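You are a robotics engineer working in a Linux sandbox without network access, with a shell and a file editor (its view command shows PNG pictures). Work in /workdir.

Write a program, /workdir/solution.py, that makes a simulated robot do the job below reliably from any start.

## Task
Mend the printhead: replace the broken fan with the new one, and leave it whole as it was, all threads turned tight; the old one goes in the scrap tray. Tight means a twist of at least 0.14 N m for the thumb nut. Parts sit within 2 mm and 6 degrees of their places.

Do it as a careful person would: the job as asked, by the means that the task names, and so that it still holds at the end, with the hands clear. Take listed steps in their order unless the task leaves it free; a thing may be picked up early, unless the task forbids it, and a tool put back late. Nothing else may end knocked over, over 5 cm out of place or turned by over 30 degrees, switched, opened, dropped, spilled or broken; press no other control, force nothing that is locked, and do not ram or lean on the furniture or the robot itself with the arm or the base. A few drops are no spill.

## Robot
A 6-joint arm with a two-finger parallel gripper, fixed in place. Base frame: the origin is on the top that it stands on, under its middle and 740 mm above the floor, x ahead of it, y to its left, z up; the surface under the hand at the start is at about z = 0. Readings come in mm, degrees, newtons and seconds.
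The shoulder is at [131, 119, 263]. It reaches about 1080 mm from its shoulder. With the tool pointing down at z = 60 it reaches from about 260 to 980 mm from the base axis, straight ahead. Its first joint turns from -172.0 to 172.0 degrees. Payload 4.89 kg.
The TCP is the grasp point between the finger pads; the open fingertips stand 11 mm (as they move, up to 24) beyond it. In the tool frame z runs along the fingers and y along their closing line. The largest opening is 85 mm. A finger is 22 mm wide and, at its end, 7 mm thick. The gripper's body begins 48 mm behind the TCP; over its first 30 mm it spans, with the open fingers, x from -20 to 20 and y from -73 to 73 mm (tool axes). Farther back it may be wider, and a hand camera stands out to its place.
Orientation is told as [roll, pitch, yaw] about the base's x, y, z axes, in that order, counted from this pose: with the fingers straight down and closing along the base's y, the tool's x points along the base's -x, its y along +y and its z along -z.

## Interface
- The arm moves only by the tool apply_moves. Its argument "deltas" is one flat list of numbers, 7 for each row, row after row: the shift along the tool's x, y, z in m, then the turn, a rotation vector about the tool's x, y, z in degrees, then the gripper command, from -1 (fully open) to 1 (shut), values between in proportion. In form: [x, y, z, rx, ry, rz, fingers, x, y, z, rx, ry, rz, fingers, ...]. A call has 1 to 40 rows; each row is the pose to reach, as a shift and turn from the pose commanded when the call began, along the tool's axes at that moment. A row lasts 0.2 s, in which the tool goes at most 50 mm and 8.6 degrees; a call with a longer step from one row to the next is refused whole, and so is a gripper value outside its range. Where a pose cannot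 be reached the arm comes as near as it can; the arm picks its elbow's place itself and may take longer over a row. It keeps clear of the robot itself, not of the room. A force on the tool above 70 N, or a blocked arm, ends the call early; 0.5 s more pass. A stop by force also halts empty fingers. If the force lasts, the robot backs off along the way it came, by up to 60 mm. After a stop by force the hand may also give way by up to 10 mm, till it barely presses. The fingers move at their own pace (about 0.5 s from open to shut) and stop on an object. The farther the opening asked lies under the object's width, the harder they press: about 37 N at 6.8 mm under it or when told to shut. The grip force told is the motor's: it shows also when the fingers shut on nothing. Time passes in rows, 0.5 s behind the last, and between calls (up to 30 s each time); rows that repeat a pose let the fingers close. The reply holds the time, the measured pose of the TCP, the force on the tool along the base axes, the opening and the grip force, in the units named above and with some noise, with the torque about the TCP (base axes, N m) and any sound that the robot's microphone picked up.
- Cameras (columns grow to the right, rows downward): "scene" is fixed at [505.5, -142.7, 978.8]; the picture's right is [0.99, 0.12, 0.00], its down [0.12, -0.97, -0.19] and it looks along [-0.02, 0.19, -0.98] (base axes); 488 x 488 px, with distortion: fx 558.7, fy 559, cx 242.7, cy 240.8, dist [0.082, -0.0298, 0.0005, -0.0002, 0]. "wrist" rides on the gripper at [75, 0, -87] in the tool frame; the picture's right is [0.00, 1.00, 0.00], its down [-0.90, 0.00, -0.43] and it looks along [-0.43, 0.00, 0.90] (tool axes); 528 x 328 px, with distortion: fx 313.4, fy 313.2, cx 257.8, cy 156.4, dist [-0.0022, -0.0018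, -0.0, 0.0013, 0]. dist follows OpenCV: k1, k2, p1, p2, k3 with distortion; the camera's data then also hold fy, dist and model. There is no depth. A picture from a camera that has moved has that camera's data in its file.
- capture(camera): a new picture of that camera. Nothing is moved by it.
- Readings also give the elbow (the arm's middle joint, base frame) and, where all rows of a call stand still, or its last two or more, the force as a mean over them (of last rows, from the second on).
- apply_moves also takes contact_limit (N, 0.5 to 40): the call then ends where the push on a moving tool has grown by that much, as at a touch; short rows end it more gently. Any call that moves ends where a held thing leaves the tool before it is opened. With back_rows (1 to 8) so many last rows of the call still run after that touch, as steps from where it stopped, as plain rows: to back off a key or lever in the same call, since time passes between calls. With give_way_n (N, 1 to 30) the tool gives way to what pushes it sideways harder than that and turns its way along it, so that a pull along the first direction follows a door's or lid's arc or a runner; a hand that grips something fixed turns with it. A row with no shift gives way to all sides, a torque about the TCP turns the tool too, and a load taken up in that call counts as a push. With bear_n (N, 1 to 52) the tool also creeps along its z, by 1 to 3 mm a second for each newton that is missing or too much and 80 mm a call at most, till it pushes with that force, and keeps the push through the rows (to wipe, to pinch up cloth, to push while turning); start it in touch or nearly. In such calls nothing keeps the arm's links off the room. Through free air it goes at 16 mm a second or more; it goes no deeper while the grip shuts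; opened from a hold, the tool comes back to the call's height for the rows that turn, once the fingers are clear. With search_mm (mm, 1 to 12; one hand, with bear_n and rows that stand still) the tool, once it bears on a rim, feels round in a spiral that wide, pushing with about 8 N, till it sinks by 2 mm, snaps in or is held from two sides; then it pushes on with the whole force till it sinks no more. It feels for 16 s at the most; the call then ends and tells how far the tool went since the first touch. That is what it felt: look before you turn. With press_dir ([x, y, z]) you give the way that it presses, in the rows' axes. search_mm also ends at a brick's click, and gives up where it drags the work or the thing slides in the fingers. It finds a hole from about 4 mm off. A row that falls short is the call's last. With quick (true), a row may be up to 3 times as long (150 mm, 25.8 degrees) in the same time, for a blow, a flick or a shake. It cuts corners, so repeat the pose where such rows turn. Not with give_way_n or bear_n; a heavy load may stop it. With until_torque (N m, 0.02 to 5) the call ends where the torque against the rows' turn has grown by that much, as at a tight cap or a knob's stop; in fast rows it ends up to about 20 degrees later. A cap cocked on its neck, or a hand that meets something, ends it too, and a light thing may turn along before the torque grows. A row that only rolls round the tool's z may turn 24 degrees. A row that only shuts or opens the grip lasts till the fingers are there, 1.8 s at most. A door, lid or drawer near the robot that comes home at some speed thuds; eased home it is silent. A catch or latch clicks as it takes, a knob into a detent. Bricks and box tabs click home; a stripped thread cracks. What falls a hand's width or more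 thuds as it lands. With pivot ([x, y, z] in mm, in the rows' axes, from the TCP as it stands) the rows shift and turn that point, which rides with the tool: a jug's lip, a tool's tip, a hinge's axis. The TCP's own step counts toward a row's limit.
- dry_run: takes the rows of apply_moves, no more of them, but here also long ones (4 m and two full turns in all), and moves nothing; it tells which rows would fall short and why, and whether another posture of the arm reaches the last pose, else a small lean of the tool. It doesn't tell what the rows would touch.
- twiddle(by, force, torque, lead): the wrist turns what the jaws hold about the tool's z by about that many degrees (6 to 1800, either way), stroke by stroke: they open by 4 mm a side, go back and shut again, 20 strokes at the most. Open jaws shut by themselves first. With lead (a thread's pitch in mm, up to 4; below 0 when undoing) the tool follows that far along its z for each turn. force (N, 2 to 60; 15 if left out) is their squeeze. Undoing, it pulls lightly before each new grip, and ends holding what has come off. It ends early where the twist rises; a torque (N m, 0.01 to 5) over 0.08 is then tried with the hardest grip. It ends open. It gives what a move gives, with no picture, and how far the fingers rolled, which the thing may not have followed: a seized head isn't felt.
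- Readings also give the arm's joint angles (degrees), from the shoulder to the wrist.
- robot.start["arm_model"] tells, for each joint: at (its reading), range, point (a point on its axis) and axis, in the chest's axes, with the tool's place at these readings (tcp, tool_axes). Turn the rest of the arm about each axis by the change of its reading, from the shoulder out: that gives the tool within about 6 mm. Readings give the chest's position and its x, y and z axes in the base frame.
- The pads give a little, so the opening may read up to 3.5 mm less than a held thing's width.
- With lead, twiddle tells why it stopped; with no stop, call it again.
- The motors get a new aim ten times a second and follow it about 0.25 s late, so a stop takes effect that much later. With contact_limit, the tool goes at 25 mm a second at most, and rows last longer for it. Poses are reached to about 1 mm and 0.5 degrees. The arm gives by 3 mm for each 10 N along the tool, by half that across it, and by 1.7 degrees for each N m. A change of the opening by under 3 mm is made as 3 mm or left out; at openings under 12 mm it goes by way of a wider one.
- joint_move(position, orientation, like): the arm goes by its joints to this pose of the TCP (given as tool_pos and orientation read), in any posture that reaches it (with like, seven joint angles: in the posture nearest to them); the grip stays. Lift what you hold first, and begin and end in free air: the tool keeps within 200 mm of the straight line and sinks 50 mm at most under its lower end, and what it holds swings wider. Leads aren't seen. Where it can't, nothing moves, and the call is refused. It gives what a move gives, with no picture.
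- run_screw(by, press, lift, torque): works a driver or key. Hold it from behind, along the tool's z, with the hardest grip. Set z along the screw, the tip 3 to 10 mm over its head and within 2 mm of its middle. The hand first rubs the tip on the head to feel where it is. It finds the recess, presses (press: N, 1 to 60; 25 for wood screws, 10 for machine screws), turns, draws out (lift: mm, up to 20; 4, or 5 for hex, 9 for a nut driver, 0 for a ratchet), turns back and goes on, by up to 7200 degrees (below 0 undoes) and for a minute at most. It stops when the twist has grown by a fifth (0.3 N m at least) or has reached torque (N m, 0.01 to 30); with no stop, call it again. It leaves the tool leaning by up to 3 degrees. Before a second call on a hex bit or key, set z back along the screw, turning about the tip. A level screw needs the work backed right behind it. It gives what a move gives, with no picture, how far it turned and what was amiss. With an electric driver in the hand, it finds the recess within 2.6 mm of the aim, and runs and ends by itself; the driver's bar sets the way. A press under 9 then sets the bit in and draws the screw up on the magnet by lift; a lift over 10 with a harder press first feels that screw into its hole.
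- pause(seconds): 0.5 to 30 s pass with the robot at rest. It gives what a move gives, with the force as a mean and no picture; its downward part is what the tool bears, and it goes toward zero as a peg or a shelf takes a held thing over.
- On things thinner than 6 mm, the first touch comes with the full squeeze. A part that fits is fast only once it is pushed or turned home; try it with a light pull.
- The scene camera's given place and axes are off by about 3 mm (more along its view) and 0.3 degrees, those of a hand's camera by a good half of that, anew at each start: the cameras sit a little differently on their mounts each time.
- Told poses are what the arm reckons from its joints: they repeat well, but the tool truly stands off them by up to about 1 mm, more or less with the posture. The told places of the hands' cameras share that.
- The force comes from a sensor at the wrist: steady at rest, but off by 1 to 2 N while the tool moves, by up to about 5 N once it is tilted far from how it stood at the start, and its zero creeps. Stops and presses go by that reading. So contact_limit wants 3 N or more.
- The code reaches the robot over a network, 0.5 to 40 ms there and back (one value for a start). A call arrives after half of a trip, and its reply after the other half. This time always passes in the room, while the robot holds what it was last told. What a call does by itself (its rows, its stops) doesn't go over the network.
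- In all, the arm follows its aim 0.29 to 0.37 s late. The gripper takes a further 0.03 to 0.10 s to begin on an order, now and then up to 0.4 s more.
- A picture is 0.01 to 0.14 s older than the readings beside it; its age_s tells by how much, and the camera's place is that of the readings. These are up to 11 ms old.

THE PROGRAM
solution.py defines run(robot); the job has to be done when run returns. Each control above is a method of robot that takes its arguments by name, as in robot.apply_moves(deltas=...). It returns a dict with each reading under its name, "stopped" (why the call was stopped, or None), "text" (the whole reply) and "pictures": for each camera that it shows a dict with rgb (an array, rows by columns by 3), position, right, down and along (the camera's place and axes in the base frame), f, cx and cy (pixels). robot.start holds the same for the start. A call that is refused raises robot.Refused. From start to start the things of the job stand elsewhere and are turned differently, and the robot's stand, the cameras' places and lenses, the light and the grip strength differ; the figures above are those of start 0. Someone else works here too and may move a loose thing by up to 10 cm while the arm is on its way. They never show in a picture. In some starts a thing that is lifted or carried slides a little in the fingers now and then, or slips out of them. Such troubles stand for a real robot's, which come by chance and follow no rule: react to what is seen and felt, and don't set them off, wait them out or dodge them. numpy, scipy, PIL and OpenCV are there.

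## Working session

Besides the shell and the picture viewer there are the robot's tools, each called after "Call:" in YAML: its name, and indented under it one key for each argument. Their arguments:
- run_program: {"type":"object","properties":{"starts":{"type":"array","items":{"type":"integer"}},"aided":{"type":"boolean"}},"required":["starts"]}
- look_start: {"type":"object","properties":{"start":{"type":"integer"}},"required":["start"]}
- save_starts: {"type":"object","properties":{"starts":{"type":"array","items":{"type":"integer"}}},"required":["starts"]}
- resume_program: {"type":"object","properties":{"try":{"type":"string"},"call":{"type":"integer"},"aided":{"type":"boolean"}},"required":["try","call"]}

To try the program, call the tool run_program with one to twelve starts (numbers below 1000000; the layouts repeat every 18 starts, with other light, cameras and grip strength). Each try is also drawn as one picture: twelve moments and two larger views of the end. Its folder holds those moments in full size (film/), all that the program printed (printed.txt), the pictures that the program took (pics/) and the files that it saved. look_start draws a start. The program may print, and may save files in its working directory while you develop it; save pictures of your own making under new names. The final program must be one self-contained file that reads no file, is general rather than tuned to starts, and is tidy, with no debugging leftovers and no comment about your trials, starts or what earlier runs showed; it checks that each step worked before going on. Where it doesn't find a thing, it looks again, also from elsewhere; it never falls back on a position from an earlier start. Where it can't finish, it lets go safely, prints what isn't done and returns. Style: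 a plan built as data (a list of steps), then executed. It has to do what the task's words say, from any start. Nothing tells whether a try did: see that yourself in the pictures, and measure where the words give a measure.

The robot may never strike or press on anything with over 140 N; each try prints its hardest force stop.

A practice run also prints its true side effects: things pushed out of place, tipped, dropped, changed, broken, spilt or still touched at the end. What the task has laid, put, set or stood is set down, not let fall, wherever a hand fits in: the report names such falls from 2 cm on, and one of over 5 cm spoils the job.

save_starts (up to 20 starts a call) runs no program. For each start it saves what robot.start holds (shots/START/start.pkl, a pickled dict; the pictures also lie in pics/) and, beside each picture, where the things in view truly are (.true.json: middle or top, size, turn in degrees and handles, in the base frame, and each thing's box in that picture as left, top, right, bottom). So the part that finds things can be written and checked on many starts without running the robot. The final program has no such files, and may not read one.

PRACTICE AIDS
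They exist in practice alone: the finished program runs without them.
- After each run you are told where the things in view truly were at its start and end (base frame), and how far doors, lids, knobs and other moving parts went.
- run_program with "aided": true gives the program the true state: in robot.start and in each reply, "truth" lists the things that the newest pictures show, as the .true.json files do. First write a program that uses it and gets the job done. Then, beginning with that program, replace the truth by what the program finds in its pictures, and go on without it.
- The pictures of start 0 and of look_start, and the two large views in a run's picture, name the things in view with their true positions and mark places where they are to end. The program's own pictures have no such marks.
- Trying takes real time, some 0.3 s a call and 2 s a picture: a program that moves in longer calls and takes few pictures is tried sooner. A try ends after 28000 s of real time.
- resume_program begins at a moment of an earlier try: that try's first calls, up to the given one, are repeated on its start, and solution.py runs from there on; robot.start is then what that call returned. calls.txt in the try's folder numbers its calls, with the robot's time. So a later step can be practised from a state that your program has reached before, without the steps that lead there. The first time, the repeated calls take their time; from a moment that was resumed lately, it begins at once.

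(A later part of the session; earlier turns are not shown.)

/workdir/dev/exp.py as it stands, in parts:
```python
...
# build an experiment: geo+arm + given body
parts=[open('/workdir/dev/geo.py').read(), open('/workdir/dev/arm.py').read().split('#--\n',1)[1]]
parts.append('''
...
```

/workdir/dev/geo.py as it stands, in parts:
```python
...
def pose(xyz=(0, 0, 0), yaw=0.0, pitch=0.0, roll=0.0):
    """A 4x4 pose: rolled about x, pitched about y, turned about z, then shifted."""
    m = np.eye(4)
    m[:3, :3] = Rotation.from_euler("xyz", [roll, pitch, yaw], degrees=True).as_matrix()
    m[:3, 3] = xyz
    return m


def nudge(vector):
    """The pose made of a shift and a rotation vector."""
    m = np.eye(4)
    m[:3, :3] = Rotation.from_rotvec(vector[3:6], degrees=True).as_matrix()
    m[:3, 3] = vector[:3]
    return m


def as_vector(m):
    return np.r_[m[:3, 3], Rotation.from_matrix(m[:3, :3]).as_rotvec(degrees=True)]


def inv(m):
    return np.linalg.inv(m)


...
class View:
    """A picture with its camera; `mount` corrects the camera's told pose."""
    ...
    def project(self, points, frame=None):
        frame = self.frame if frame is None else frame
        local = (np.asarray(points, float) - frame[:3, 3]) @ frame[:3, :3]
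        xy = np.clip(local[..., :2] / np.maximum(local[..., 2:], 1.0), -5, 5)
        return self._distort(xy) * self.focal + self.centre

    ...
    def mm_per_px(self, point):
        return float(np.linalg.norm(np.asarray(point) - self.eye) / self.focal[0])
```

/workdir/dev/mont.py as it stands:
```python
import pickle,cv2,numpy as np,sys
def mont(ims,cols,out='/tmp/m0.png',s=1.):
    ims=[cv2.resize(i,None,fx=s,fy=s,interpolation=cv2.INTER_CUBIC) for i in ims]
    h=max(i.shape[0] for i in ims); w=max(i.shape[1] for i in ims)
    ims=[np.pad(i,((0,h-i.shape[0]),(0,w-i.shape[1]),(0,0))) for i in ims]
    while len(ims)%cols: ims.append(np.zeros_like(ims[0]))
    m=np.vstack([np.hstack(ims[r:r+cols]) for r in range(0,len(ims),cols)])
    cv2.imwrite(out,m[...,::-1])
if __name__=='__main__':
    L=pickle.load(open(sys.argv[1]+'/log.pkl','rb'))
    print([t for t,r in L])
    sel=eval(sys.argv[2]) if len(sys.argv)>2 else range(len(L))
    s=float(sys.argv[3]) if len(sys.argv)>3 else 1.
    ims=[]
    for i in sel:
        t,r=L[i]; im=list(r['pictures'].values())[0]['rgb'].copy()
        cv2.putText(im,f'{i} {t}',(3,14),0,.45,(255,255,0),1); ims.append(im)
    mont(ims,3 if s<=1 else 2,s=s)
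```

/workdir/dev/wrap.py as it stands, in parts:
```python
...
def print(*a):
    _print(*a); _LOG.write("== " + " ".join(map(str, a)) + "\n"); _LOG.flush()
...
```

Call:
resume_program:
  try: "005_start0"
  call: 148
  aided: true

```text
start 0: the program ran to its end; ended at 754 s after 109 calls; force stops 0; side effects: none; picture: runs/012_start0/film.png
truly, at the start (base frame, mm): new fan middle [582.0, 179.0, 8.0], turned -107.0 degrees; fan duct middle [470.0, 130.0, 68.0], turned 0.0 degrees; fan guard middle [460.0, 130.0, 79.0], turned 0.0 degrees; thumb nut middle [480.0, 150.0, 91.0], turned 0.0 degrees; thumb nut middle [440.0, 110.0, 91.0], turned 0.0 degrees; broken fan middle [460.0, 130.0, 54.0], turned 0.0 degrees; scrap tray top [644.0, 32.0, 4.0], turned 138.0 degrees; scrap tray middle [644.0, 32.0, 15.0], turned 138.0 degrees
truly, at the end (base frame, mm): new fan middle [582.0, 179.0, 8.0], turned -107.0 degrees; fan duct middle [690.0, -133.0, 7.0], turned 90.0 degrees; fan guard middle [460.0, -71.0, 5.0], turned 0.0 degrees; thumb nut middle [382.0, -70.0, 8.0], turned 2.0 degrees; thumb nut middle [381.0, 0.0, 8.0], turned -3.0 degrees; broken fan middle [551.0, -69.0, 8.0], turned 0.0 degrees; scrap tray top [644.0, 32.0, 4.0], turned 138.0 degrees; scrap tray middle [644.0, 32.0, 15.0], turned 138.0 degrees; leaflet middle [384.0, 369.0, 133.0], turned 9.0 degrees
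': 'scrap tray', 'centre': [644.0, 32.0, 15.0], 'size': [110.0, 120.0, 30.0], 'yaw': 138.0, 'tilt': 0, 'foot_top_z': [0.0, 30.0]}, {'name': 'leaflet', 'centre': [384.0, 369.0, 133.0], 'size': [420.0, 193.0, 265.0], 'yaw': 9.0, 'tilt': 0, 'foot_top_z': [0.0, 265.0]}]}
{'stopped': None, 'text': "would fall short: row 2, 3, 4, 5, 6 (row 2: the arm would meet the robot's body; short by 14.0 mm and 8.0 degrees; another posture of the arm reaches the last pose)", 'would fall short': "row 2, 3, 4, 5, 6 (row 2: the arm would meet the robot's body; short by 14.0 mm and 8.0 degrees; another posture of the arm reaches the last pose)", 'truth': [{'name': 'new fan', 'centre': [582.0, 179.0, 8.0], 'size': [50.0, 50.0, 15.0], 'yaw': -107.0, 'tilt': 0, 'foot_top_z': [0.0, 15.0]}, {'name': 'fan duct', 'centre': [471.0, 10.0, 7.0], 'size': [73.0, 54.0, 14.0], 'yaw': 0.0, 'tilt': 0, 'foot_top_z': [0.0, 14.0]}, {'name': 'fan guard', 'centre': [460.0, -71.0, 5.0], 'size': [50.0, 50.0, 9.0], 'yaw': 0.0, 'tilt': 0, 'foot_top_z': [0.0, 9.0]}, {'name': 'thumb nut', 'centre': [382.0, -70.0, 8.0], 'size': [22.0, 22.0, 15.0], 'yaw': 2.0, 'tilt': 0, 'foot_top_z': [0.0, 15.0]}, {'name': 'thumb nut', 'centre': [381.0, 0.0, 8.0], 'size': [22.0, 22.0, 15.0], 'yaw': -3.0, 'tilt': 0, 'foot_top_z': [0.0, 15.0]}, {'name': 'broken fan', 'centre': [551.0, -69.0, 8.0], 'size': [50.0, 50.0, 15.0], 'yaw': 0.0, 'tilt': 0, 'foot_top_z': [0.0, 15.0]}, {'name': 'scrap tray', 'top': [644.0, 32.0, 4.0], 'size': [98.0, 108.0], 'yaw': 138.0}, {'name': 'scrap tray', 'centre': [644.0, 32.0, 15.0], 'size': [110.0, 120.0, 30.0], 'yaw': 138.0, 'tilt': 0, 'foot_top_z': [0.0, 30.0]}, {'name': 'leaflet', 'centre': [384.0, 369.0, 133.0], 'size': [420.0, 193.0, 265.0], 'yaw': 9.0, 'tilt': 0, 'foot_top_z': [0.0, 265.0]}]}
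([508.0, 22.0, 7.0], 0.0, 0)
([508.0, 22.0, 7.0], 0.0, 0)
True
fan duct up [([690.0, -140.0, 7.0], -90.0, 0)]
approach True [ 689.5 -139.6   22.6] [-38.2, 53.3, 0.0, 82.2, 99.0, 53.0, 39.4]
grip True 54.1
down False [ 689.6 -129.6   26.2] [-9.1, 48.4, 0.0, 101.3, 157.8, 129.5, 77.8]
[([690.0, -137.0, 37.0], -99.0, 88)]
[([690.0, -135.0, 37.0], -89.0, 90)]
fan duct side [([690.0, -135.0, 37.0], -89.0, 90)]
approach True [ 688.8 -148.    39.2] [-38.8, 52.2, 0.0, 81.2, 96.2, 53.4, 38.0]
grip True 54.1
down False [ 688.8 -138.5   12.4] [-10.0, 50.0, 0.0, 100.9, 159.1, 129.2, 77.0]
[([689.0, -132.0, 11.0], 90.0, 180)]
[([690.0, -133.0, 7.0], 90.0, 180)]
fan duct over [([690.0, -133.0, 7.0], 90.0, 180)]
```

```bash
cd /workdir; grep -o "{'stopped': None, 'text': .\{0,330\}" runs/012_start0/printed.txt | cut -c1-330; cat > dev/crop.py <<'E'
import sys; sys.path.insert(0,'/workdir/dev')
from mont import *
from geo import *
def crop(pic,c,half,S=300,t='',gamma=0.7,rgb=None):
    v=View(pic); uv=v.project(np.array([c],float))[0]; h=half/v.mm_per_px(c)
    s=S/(2*h); M=np.array([[s,0,S/2-s*uv[0]],[0,s,S/2-s*uv[1]]])
    im=cv2.warpAffine(pic['rgb'] if rgb is None else rgb,M,(S,S),flags=cv2.INTER_CUBIC)
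    im=(255*(im/255.)**gamma).astype(np.uint8)
    cv2.putText(im,t,(3,14),0,.45,(255,255,0),1); return im,M
E
python3 - <<'E'
import sys; sys.path.insert(0,'/workdir/dev')
from crop import *
L=pickle.load(open('/workdir/runs/012_start0/log.pkl','rb'))
ims=[]
for i,(t,r) in enumerate(L):
    if t in('fan duct up','fan duct side','fan duct over','duct low'):
        c=[x['centre'] for x in r['truth'] if x['name']=='fan duct'][0]
        ims.append(crop(r['pictures']['wrist'],c,52,t=f'{i} {t}')[0])
    if t.startswith('head'):
        ims.append(crop(r['pictures']['wrist'],(460,130,25),80,t=f'{i} {t}')[0])
mont(ims,4)
E
```

```text
{'stopped': None, 'text': "would fall short: row 1 (row 1: the arm would meet the robot's body; short by 21.0 mm and 7.0 degrees; no clear posture reaches the last pose from here; it does with the tool turned by [-8.0, 11.0, -7.0] degrees about the base axes)", 'would fall short': "row 1 (row 1: the arm would meet the robot's bo
{'stopped': None, 'text': 'every row is in reach', 'every row is in reach': '', 'truth': [{'name': 'new fan', 'centre': [582.0, 179.0, 8.0], 'size': [50.0, 50.0, 15.0], 'yaw': -107.0, 'tilt': 0, 'foot_top_z': [0.0, 15.0]}, {'name': 'fan duct', 'centre': [471.0, 10.0, 7.0], 'size': [73.0, 54.0, 14.0], 'yaw': 0.0, 'tilt': 0, 'foot
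{'stopped': None, 'text': "would fall short: row 2, 3, 4, 5, 6 (row 2: the arm would meet the robot's body; short by 14.0 mm and 8.0 degrees; another posture of the arm reaches the last pose)", 'would fall short': "row 2, 3, 4, 5, 6 (row 2: the arm would meet the robot's body; short by 14.0 mm and 8.0 degrees; another posture of
```

View /tmp/m0.png

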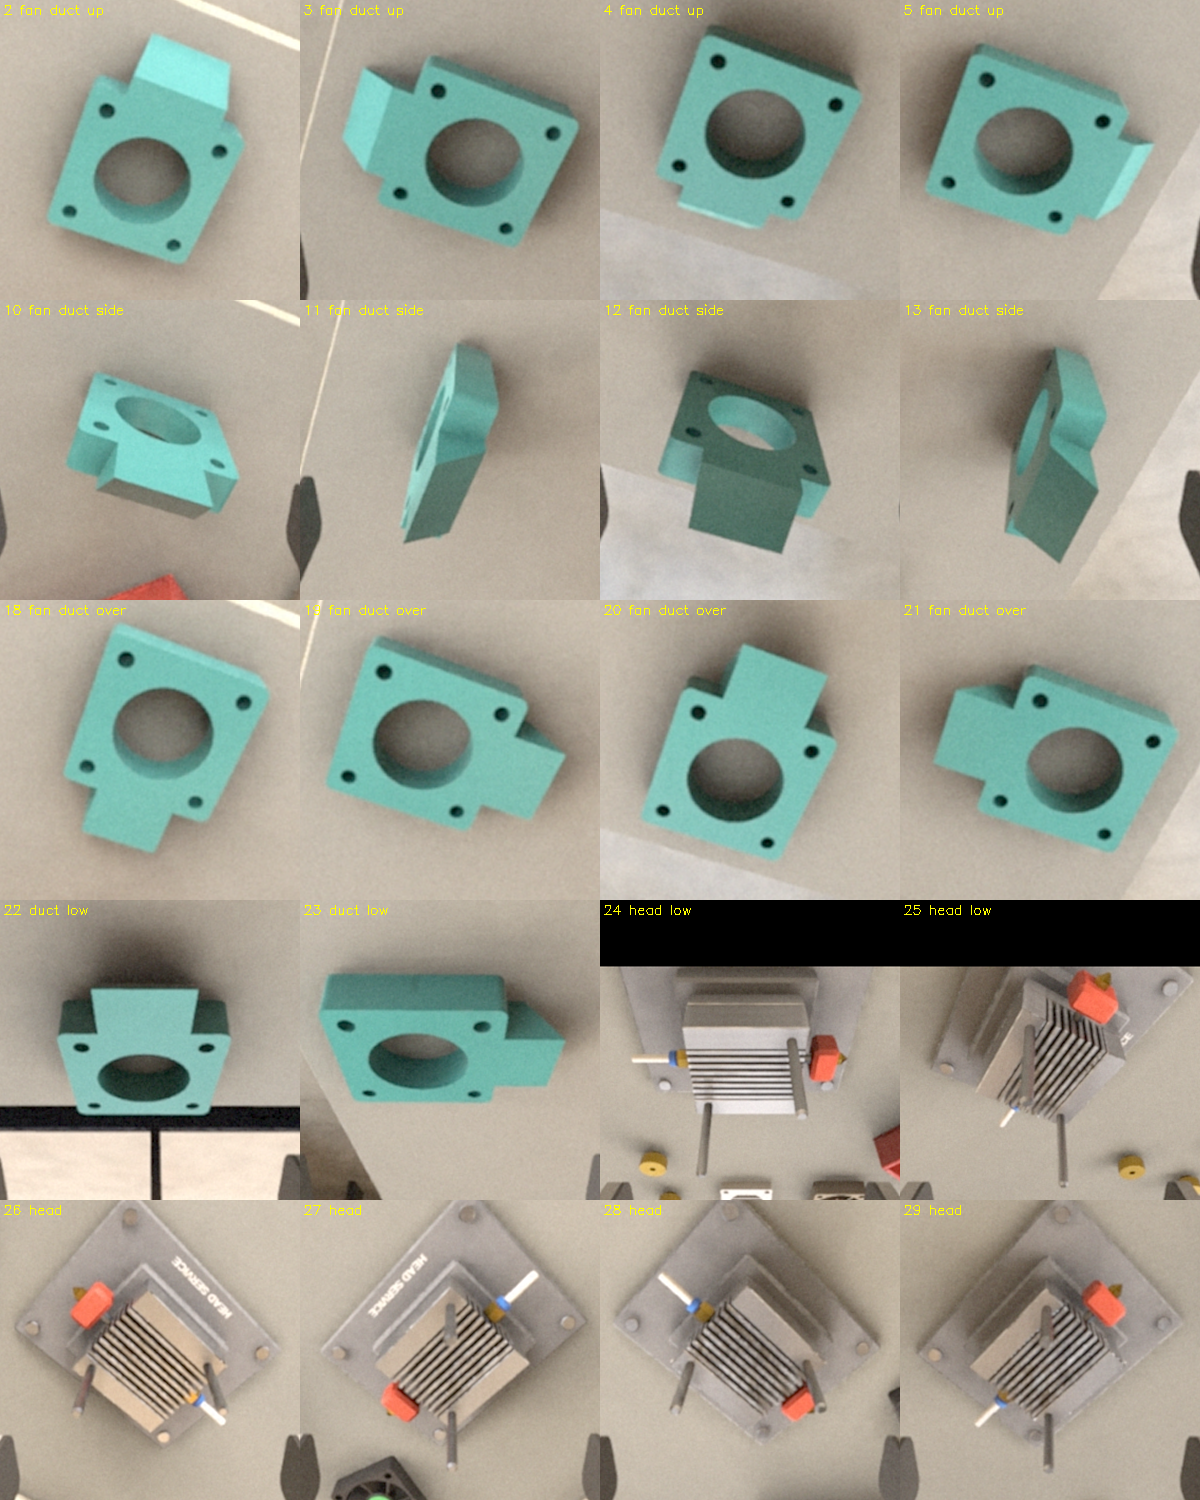

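```bash
cd /workdir; python3 - <<'E'
import sys; sys.path.insert(0,'dev')
from geo import *
import pickle
np.set_printoptions(precision=2,suppress=True,linewidth=200)
R,S=pickle.load(open('runs/009_start3/rec.pkl','rb'))
T=np.array([-1,1,-1.])
cmd=None; prev=None
for i,(n,kw,r) in enumerate(R[:135]):
    if 'tool_pos' not in r: continue
    ro,p,y=r['orientation']; m=pose(r['tool_pos'],y,p,ro)
    if n=='apply_moves' and cmd is not None and not r['stopped']:
        d=np.array(kw['deltas'][-7:]); step=nudge(np.r_[d[:3]*1000*T,d[3:6]*T]); cmd=cmd@step
        e=as_vector(inv(cmd)@m); e2=as_vector(inv(prev@step)@m)
        print(i+1,len(kw['deltas'])//7,'step',as_vector(step),'err cmd',e,'err meas',e2[:3])
    else: cmd=m; print(i+1,n,'reset')
    prev=m
E
```

```text
1 apply_moves reset
3 2 step [ 0.  -0.1 54.5  0.  -0.   0. ] err cmd [ 0.  -0.4  0.4  0.1  0.   0. ] err meas [ 0.  -0.4  0.4]
4 11 step [107.52 292.08  -0.4    0.     0.   -62.77] err cmd [-0.15  0.38 -0.39 -0.05  0.19  0.17] err meas [-0.5   0.57 -1.3 ]
6 14 step [ 0.5  -0.57  1.3   0.   -0.16 89.83] err cmd [ 0.41 -0.2   0.11  0.19 -0.05  0.25] err meas [ 0.02 -0.34  0.5 ]
8 14 step [-0.02  0.34 -0.5   0.08  0.08 89.93] err cmd [-0.13 -0.07 -0.39 -0.05  0.01  0.02] err meas [ 0.07  0.33 -0.5 ]
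10 14 step [-0.07 -0.33  0.5  -0.16 -0.16 90.23] err cmd [ 0.35  0.02 -0.39  0.11  0.04 -0.  ] err meas [ 0.42 -0.11  0.  ]
12 2 step [0. 0. 0. 0. 0. 0.] err cmd [ 0.44 -0.03 -0.39  0.11  0.04 -0.1 ] err meas [ 0.09 -0.05  0.  ]
13 15 step [  92.81  -73.23 -189.87   -0.06   -0.1  -116.77] err cmd [-0.25 -0.13 -0.4  -0.09  0.28  0.17] err meas [-0.02 -0.19  0.2 ]
14 5 step [   0.41    0.19 -111.2     0.     -0.2    -0.27] err cmd [-0.11 -0.49  0.49  0.21  0.08 -0.06] err meas [ 0.68 -0.19  0.9 ]
15 apply_moves reset
16 1 step [ 0.03  0.03 10.    0.    0.   -0.  ] err cmd [-0.3 -0.  -0.6  0.1 -0.  -0. ] err meas [-0.3 -0.  -0.6]
17 2 step [0. 0. 0. 0. 0. 0.] err cmd [-0.2 -0.1 -0.3  0.1 -0.  -0. ] err meas [ 0.1 -0.1  0.3]
18 4 step [  0.4    0.61 116.     0.    -0.     0.  ] err cmd [-0.7  0.8  0.5  0.1 -0.  -0. ] err meas [-0.5  1.1  0.8]
19 15 step [ -30.1  -122.28   -0.05    0.02    0.43  116.61] err cmd [ 0.38 -0.08  0.09 -0.25  0.01  0.18] err meas [-0.64 -0.35 -0.2 ]
20 3 step [  0.67   0.39 -13.8    0.2   -0.1   -0.18] err cmd [0.63 0.42 0.38 0.05 0.11 0.27] err meas [0.25 0.55 0.3 ]
22 12 step [ -0.28  -0.48  13.7   -0.16  -0.31 -90.08] err cmd [-0.19  0.64 -0.12 -0.31 -0.05  0.15] err meas [ 0.21 -0.02 -0.5 ]
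23 3 step [ -0.24   0.06 -13.5    0.2    0.1    0.12] err cmd [ 0.08  0.64  0.38 -0.31  0.06  0.24] err meas [0.26 0.07 0.5 ]
25 12 step [ -0.28  -0.07  13.5    0.08  -0.08 -90.08] err cmd [-0.47  0.08  0.48  0.04 -0.31  0.12] err meas [ 0.24 -0.01  0.1 ]
26 3 step [ -0.24  -0.01 -14.1   -0.1    0.     0.12] err cmd [-0.42 -0.01  0.18  0.14 -0.31  0.11] err meas [-0.03 -0.1  -0.3 ]
28 12 step [  0.03   0.13  14.3   -0.08  -0.08 -89.98] err cmd [ 0.24 -0.57  0.48  0.31  0.14  0.19] err meas [ 0.19 -0.07  0.3 ]
29 3 step [ -0.19   0.07 -14.3    0.     0.    -0.08] err cmd [ 0.12 -0.66  0.28  0.21  0.05 -0.12] err meas [-0.08 -0.16 -0.2 ]
31 2 step [0. 0. 0. 0. 0. 0.] err cmd [ 0.17 -0.57  0.28  0.21  0.05 -0.12] err meas [0.04 0.09 0.  ]
32 8 step [26.34  8.71 14.17  0.14  0.04 58.49] err cmd [-0.22  0.13  0.3   0.35 -0.06  0.19] err meas [ 0.26  0.65 -0.  ]
33 3 step [ -0.23  -0.7  -16.2   -0.2   -0.1   -0.31] err cmd [-0.53 -0.39  0.19  0.05 -0.15  0.1 ] err meas [-0.33 -0.61 -0.1 ]
35 6 step [  0.29   0.73 -22.02   0.3    0.1    0.09] err cmd [ 0.06  0.51  0.11  0.15 -0.05  0.01] err meas [ 0.54  0.87 -0.08]
36 2 step [-0.53 -0.88  0.08 -0.1  -0.1   0.09] err cmd [-0.08  0.02  0.13  0.35  0.05 -0.08] err meas [-0.14 -0.49  0.02]
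37 2 step [ 0.14  0.49 -0.02 -0.2  -0.1   0.09] err cmd [-0.22 -0.48 -0.05  0.05 -0.06  0.33] err meas [-0.14 -0.49 -0.18]
38 2 step [ 0.15  0.49  0.18  0.3   0.1  -0.41] err cmd [-0.78  0.2  -0.03  0.25  0.05  0.14] err meas [-0.55  0.68  0.02]
39 twiddle reset
40 2 step [0. 0. 0. 0. 0. 0.] err cmd [-0.   0.  -0.1 -0.  -0.  -0. ] err meas [-0.   0.  -0.1]
42 15 step [  -0.31   -0.04   -0.24   -0.92    0.82 -114.3 ] err cmd [-0.04 -0.31  0.14 -0.1  -0.05  0.01] err meas [-0.04 -0.31  0.24]
43 15 step [   0.2     0.05   -0.49   -0.21    0.56 -114.31] err cmd [ 0.03 -0.11  0.33  0.09 -0.07  0.32] err meas [-0.27 -0.2   0.19]
44 2 step [ 0.27  0.2  -0.19  0.    0.   -0.31] err cmd [-0.24 -0.32  0.42  0.09 -0.07  0.03] err meas [-0.27 -0.2   0.09]
45 2 step [ 0.27  0.2  -0.09  0.    0.    0.29] err cmd [ 0.44  0.07 -0.28  0.09 -0.07  0.24] err meas [ 0.68  0.39 -0.71]
46 2 step [-0.68 -0.38  0.71  0.    0.   -0.21] err cmd [-0.03 -0.05 -0.1   0.09 -0.07  0.45] err meas [-0.48 -0.12  0.19]
47 twiddle reset
48 2 step [ 0. -0.  0. -0.  0. -0.] err cmd [ 0.07  0.07 -0.    0.   -0.   -0.  ] err meas [ 0.07  0.07 -0.  ]
50 15 step [  -0.45    0.03   -0.29   -0.94   -0.74 -114.6 ] err cmd [ 0.31 -0.06  0.29  0.1  -0.15 -0.29] err meas [ 0.4  -0.09  0.29]
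51 15 step [  -0.25   -0.33   -0.59   -0.66   -0.14 -114.31] err cmd [-0.67  0.38  0.29 -0.1   0.05  0.12] err meas [-0.6   0.07 -0.01]
52 2 step [ 0.59 -0.07  0.01  0.2   0.1  -0.41] err cmd [ 0.08  0.06  0.17 -0.3  -0.05 -0.07] err meas [ 0.74 -0.31 -0.11]
53 2 step [-0.75  0.31  0.11  0.2   0.1   0.19] err cmd [-0.42  0.14  0.06 -0.11  0.15  0.23] err meas [-0.5   0.08 -0.11]
54 2 step [ 0.49 -0.08  0.11 -0.2  -0.2  -0.31] err cmd [-0.04  0.5  -0.25 -0.31  0.05  0.05] err meas [ 0.38  0.36 -0.31]
55 twiddle reset
56 4 step [-0.   -0.03 10.   -0.   -0.    0.  ] err cmd [ 0.14  0.14  0.6   0.    0.   -0.  ] err meas [0.14 0.14 0.6 ]
57 1 step [-0.   -0.06 17.8  -0.   -0.    0.  ] err cmd [ 0.49  0.08  0.1   0.    0.   -0.  ] err meas [ 0.35 -0.06 -0.5 ]
58 17 step [  65.43 -134.53    0.03    0.1     0.23 -134.27] err cmd [-0.08  0.21  0.5  -0.1  -0.2   0.17] err meas [ 0.32 -0.09  0.4 ]
59 4 step [ -0.66   0.27 -99.6    0.1    0.2   -0.17] err cmd [ 0.28 -0.35  0.2  -0.1  -0.1   0.45] err meas [ 0.02 -0.39 -0.3 ]
60 apply_moves reset
61 2 step [0. 0. 0. 0. 0. 0.] err cmd [ 0.  0.  0.  0.  0. -0.] err meas [0. 0. 0.]
62 2 step [-0.07  0.   40.    0.    0.   -0.  ] err cmd [-0.7  0.1 -0.4 -0.   0.  -0. ] err meas [-0.7  0.1 -0.4]
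63 2 step [ 0.  0.  0.  0.  0. -0.] err cmd [-0.6  0.1 -0.4 -0.   0.  -0. ] err meas [0.1 0.  0. ]
65 2 step [0. 0. 0. 0. 0. 0.] err cmd [-0.6  0.1 -0.4 -0.   0.  -0. ] err meas [ 0.  0. -0.]
66 3 step [-0.14  0.   82.3   0.    0.   -0.  ] err cmd [-0.4 -0.1 -0.1 -0.   0.  -0. ] err meas [ 0.2 -0.2  0.3]
67 12 step [  -8.69 -101.7    -0.31    0.08   -0.08  -91.33] err cmd [ 0.05 -0.66  0.2   0.    0.2  -0.47] err meas [-0.06 -0.26  0.3 ]
68 3 step [  0.12   0.26 -16.5   -0.    -0.2    0.47] err cmd [-0.18 -0.72 -0.1   0.    0.4  -0.33] err meas [-0.17 -0.06 -0.3 ]
70 6 step [  0.24   0.06 -21.58   0.    -0.2   -0.13] err cmd [-0.41  0.02 -0.22  0.2   0.2  -0.2 ] err meas [-0.09  0.74 -0.12]
71 2 step [ 0.09 -0.74  0.12 -0.2   0.2  -0.13] err cmd [ 0.12  0.07 -0.34 -0.3   0.2  -0.07] err meas [ 0.53  0.05 -0.12]
72 2 step [-0.53 -0.05  0.12  0.5   0.   -0.13] err cmd [ 0.55  0.02 -0.45 -0.1   0.    0.06] err meas [ 0.43 -0.05 -0.12]
73 2 step [-0.43  0.05  0.12 -0.2   0.2  -0.13] err cmd [ 0.2  -0.75 -0.86 -0.1   0.2  -0.3 ] err meas [-0.35 -0.77 -0.42]
74 twiddle reset
75 2 step [ 0. -0.  0.  0.  0.  0.] err cmd [-0.  0.  0. -0. -0.  0.] err meas [-0.  0.  0.]
77 15 step [  -0.39    0.17   -0.2    -1.13   -0.86 -114.96] err cmd [-0.45  0.18  0.2   0.15 -0.1   0.07] err meas [-0.45  0.18  0.2 ]
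78 15 step [   0.45   -0.6    -0.41   -0.72   -0.25 -115.03] err cmd [ 0.16 -0.33  0.21  0.03 -0.02 -0.  ] err meas [0.13 0.14 0.01]
79 2 step [-0.13 -0.14 -0.01  0.    0.2   0.07] err cmd [ 0.38 -0.09  0.32  0.13 -0.22  0.13] err meas [0.22 0.25 0.11]
80 2 step [-0.23 -0.25 -0.11 -0.1   0.2  -0.13] err cmd [ 0.4   0.15  0.42  0.03 -0.02  0.27] err meas [0.03 0.24 0.11]
81 twiddle reset
82 2 step [-0.  0.  0.  0. -0. -0.] err cmd [-0.07  0.07 -0.   -0.    0.   -0.  ] err meas [-0.07  0.07 -0.  ]
84 15 step [  -0.18    0.09    0.07   -0.91   -0.59 -114.96] err cmd [-0.45  0.18  0.03  0.15 -0.15  0.07] err meas [-0.41  0.27  0.03]
85 15 step [   0.41   -0.47    0.04   -0.66   -0.15 -115.03] err cmd [-0.05 -0.24 -0.01 -0.13 -0.2  -0.  ] err meas [-0.07  0.24 -0.04]
86 2 step [ 0.08 -0.24  0.04  0.2   0.4   0.07] err cmd [-0.02 -0.1  -0.15 -0.03  0.1   0.03] err meas [ 0.03  0.14 -0.14]
87 twiddle reset
88 4 step [ 0.07 -0.03 10.   -0.    0.    0.  ] err cmd [ 0.15  0.13  0.3   0.   -0.   -0.  ] err meas [0.15 0.13 0.3 ]
89 1 step [ 0.13 -0.06 18.3  -0.    0.    0.  ] err cmd [ 0.29  0.12  0.3   0.   -0.   -0.  ] err meas [ 0.14 -0.01 -0.  ]
90 18 step [ 103.95  -42.64   -0.87   -0.39    0.43 -138.27] err cmd [-0.15 -0.59  0.4  -0.2  -0.1   0.17] err meas [ 0.15 -0.69  0.1 ]
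91 4 step [ -0.32   1.04 -99.3    0.2    0.1   -0.17] err cmd [-0.54  0.27 -0.21 -0.3  -0.    0.05] err meas [-0.55  1.21 -0.6 ]
92 apply_moves reset
93 2 step [0. 0. 0. 0. 0. 0.] err cmd [-0.1  0.2 -0.1  0.5  0.2  0.5] err meas [-0.1  0.2 -0.1]
94 2 step [-0.21  0.28 40.    0.    0.    0.  ] err cmd [-0.06 -0.15 -0.4   0.5   0.1   0.5 ] err meas [-0.1 -0.  -0.3]
95 2 step [-0. -0.  0.  0. -0.  0.] err cmd [-0.06 -0.15 -0.6   0.5   0.2   0.5 ] err meas [ 0.  -0.  -0.2]
97 3 step [-0.43  0.58 82.7   0.    0.    0.  ] err cmd [-0.17 -0.37  0.1   0.4  -0.1   0.5 ] err meas [-0.4   0.51  0.69]
98 4 step [  29.42 -121.69   -0.06   -0.3    -0.     -0.37] err cmd [ 0.23 -0.52 -0.9   0.5  -0.1   0.47] err meas [-0.67 -0.42 -0.2 ]
99 3 step [  0.67   0.39 -17.8   -0.1    0.     0.03] err cmd [ 0.98 -0.38 -0.59  0.5  -0.2   0.35] err meas [ 0.73 -0.02  0.3 ]
101 2 step [0. 0. 0. 0. 0. 0.] err cmd [ 0.98 -0.38 -0.59  0.5  -0.2   0.35] err meas [ 0.  0. -0.]
102 1 step [ 0.03  0.   17.7   0.    0.   -0.  ] err cmd [ 0.42 -0.34 -0.69  0.5  -0.2   0.35] err meas [-0.5  0.2 -0.1]
103 1 step [-0.25 -0.24  0.1   0.    0.1   0.06] err cmd [ 0.77 -0.19 -0.99  0.5  -0.3   0.29] err meas [ 0.35  0.14 -0.3 ]
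104 3 step [ -0.37  -0.14 -14.54   0.     0.1    0.06] err cmd [ 0.3  -0.33 -1.36  0.3   0.1   0.33] err meas [-0.55 -0.26 -0.36]
106 9 step [  0.69   0.37 -35.33   0.2   -0.4    0.08] err cmd [ 0.88 -0.09 -0.92  0.3   0.    0.24] err meas [0.66 0.05 0.44]
107 2 step [-0.66 -0.05 -0.43  0.    0.1   0.08] err cmd [ 0.65 -0.44 -0.39  0.3  -0.1   0.06] err meas [-0.24 -0.35  0.54]
108 3 step [0. 0. 0. 0. 0. 0.] err cmd [ 0.55 -0.14 -0.19  0.3  -0.1   0.16] err meas [-0.1  0.3  0.2]
110 5 step [ 0.03  0.   18.94 -0.    0.    0.  ] err cmd [ 0.31 -0.14 -0.92  0.3  -0.1   0.16] err meas [-0.2   0.1  -0.74]
111 1 step [ 0.06  0.   31.6  -0.    0.    0.  ] err cmd [-0.04 -0.01 -0.52  0.3  -0.1   0.16] err meas [-0.3  0.3  0.4]
112 5 step [   0.97 -140.28   -0.4     0.      0.1     0.03] err cmd [ 0.69 -1.12 -1.66  0.3  -0.2   0.13] err meas [ 0.33 -1.12 -0.4 ]
113 5 step [  -0.51    1.12 -103.26    0.      0.1     0.03] err cmd [ 1.28  0.2  -1.49  0.3  -0.3   0.11] err meas [0.23 0.78 0.16]
114 apply_moves reset
115 2 step [0. 0. 0. 0. 0. 0.] err cmd [0. 0. 0. 0. 0. 0.] err meas [0. 0. 0.]
116 2 step [ 0.07  0.   40.   -0.    0.    0.  ] err cmd [ 0.6  0.3  0.2  0.1  0.4 -0. ] err meas [0.6 0.3 0.2]
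117 2 step [-0.  0.  0.  0.  0. -0.] err cmd [ 1.   0.2  0.1  0.1  0.4 -0. ] err meas [ 0.4 -0.1 -0.1]
119 3 step [-0.45  0.15 85.1   0.    0.   -0.  ] err cmd [ 1.29 -0.05 -0.1   0.1   0.4  -0.  ] err meas [-0.3 -0.1 -0.2]
120 4 step [ -0.03 139.82  -0.04  -0.1   -0.3    0.03] err cmd [0.83 0.13 0.84 0.   0.2  0.37] err meas [-0.47  0.18  0.7 ]
121 3 step [  0.4   -0.15 -18.7    0.1    0.2   -0.37] err cmd [ 0.79  0.11  0.34 -0.    0.2   0.05] err meas [ 0.03 -0.02 -0.5 ]
123 2 step [0. 0. 0. 0. 0. 0.] err cmd [0.79 0.11 0.24 0.1  0.2  0.05] err meas [ 0.   0.  -0.1]
124 1 step [ 0.    0.03 18.6  -0.    0.    0.  ] err cmd [ 0.96 -0.12  0.44 -0.    0.1   0.05] err meas [ 0.1 -0.2  0.2]
125 1 step [ 0.09  0.14 -0.2   0.    0.1   0.4 ] err cmd [ 0.96 -0.27  0.34  0.1   0.1   0.15] err meas [ 0.   -0.14 -0.1 ]
126 4 step [ -0.    0.1 -27.9  -0.1  -0.   -0.1] err cmd [ 1.02 -0.56  0.44  0.2   0.1   0.25] err meas [ 0.1  -0.34  0.1 ]
128 10 step [ -0.26   0.24 -37.63  -0.1   -0.    -0.16] err cmd [0.61 0.47 0.37 0.3  0.1  0.41] err meas [-0.34  0.9  -0.07]
129 2 step [ 0.34 -0.9   0.07 -0.1  -0.   -0.16] err cmd [0.78 0.77 0.4  0.2  0.5  0.06] err meas [0.16 0.3  0.03]
130 3 step [0. 0. 0. 0. 0. 0.] err cmd [0.98 0.67 0.7  0.3  0.5  0.16] err meas [ 0.2 -0.1  0.3]
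132 9 step [-0.23  0.   33.55  0.    0.   -0.  ] err cmd [ 0.88 -0.21  0.25  0.2   0.5   0.16] err meas [-0.39 -0.7  -0.45]
133 1 step [-0.22 -0.06 32.1  -0.    0.    0.  ] err cmd [ 1.26 -0.42  0.05  0.2   0.4   0.16] err meas [ 0.1 -0.1 -0.2]
134 5 step [ 58.68 144.13   0.76   0.1   -0.3    0.23] err cmd [ 0.77 -0.88  0.23  0.1   0.2   0.34] err meas [-0.08 -0.62  0.1 ]
135 5 step [  -0.28    0.81 -104.74    0.1     0.2    -0.17] err cmd [-0.29 -0.22  0.38 -0.    0.1   0.01] err meas [-0.68  0.48  0.14]
```

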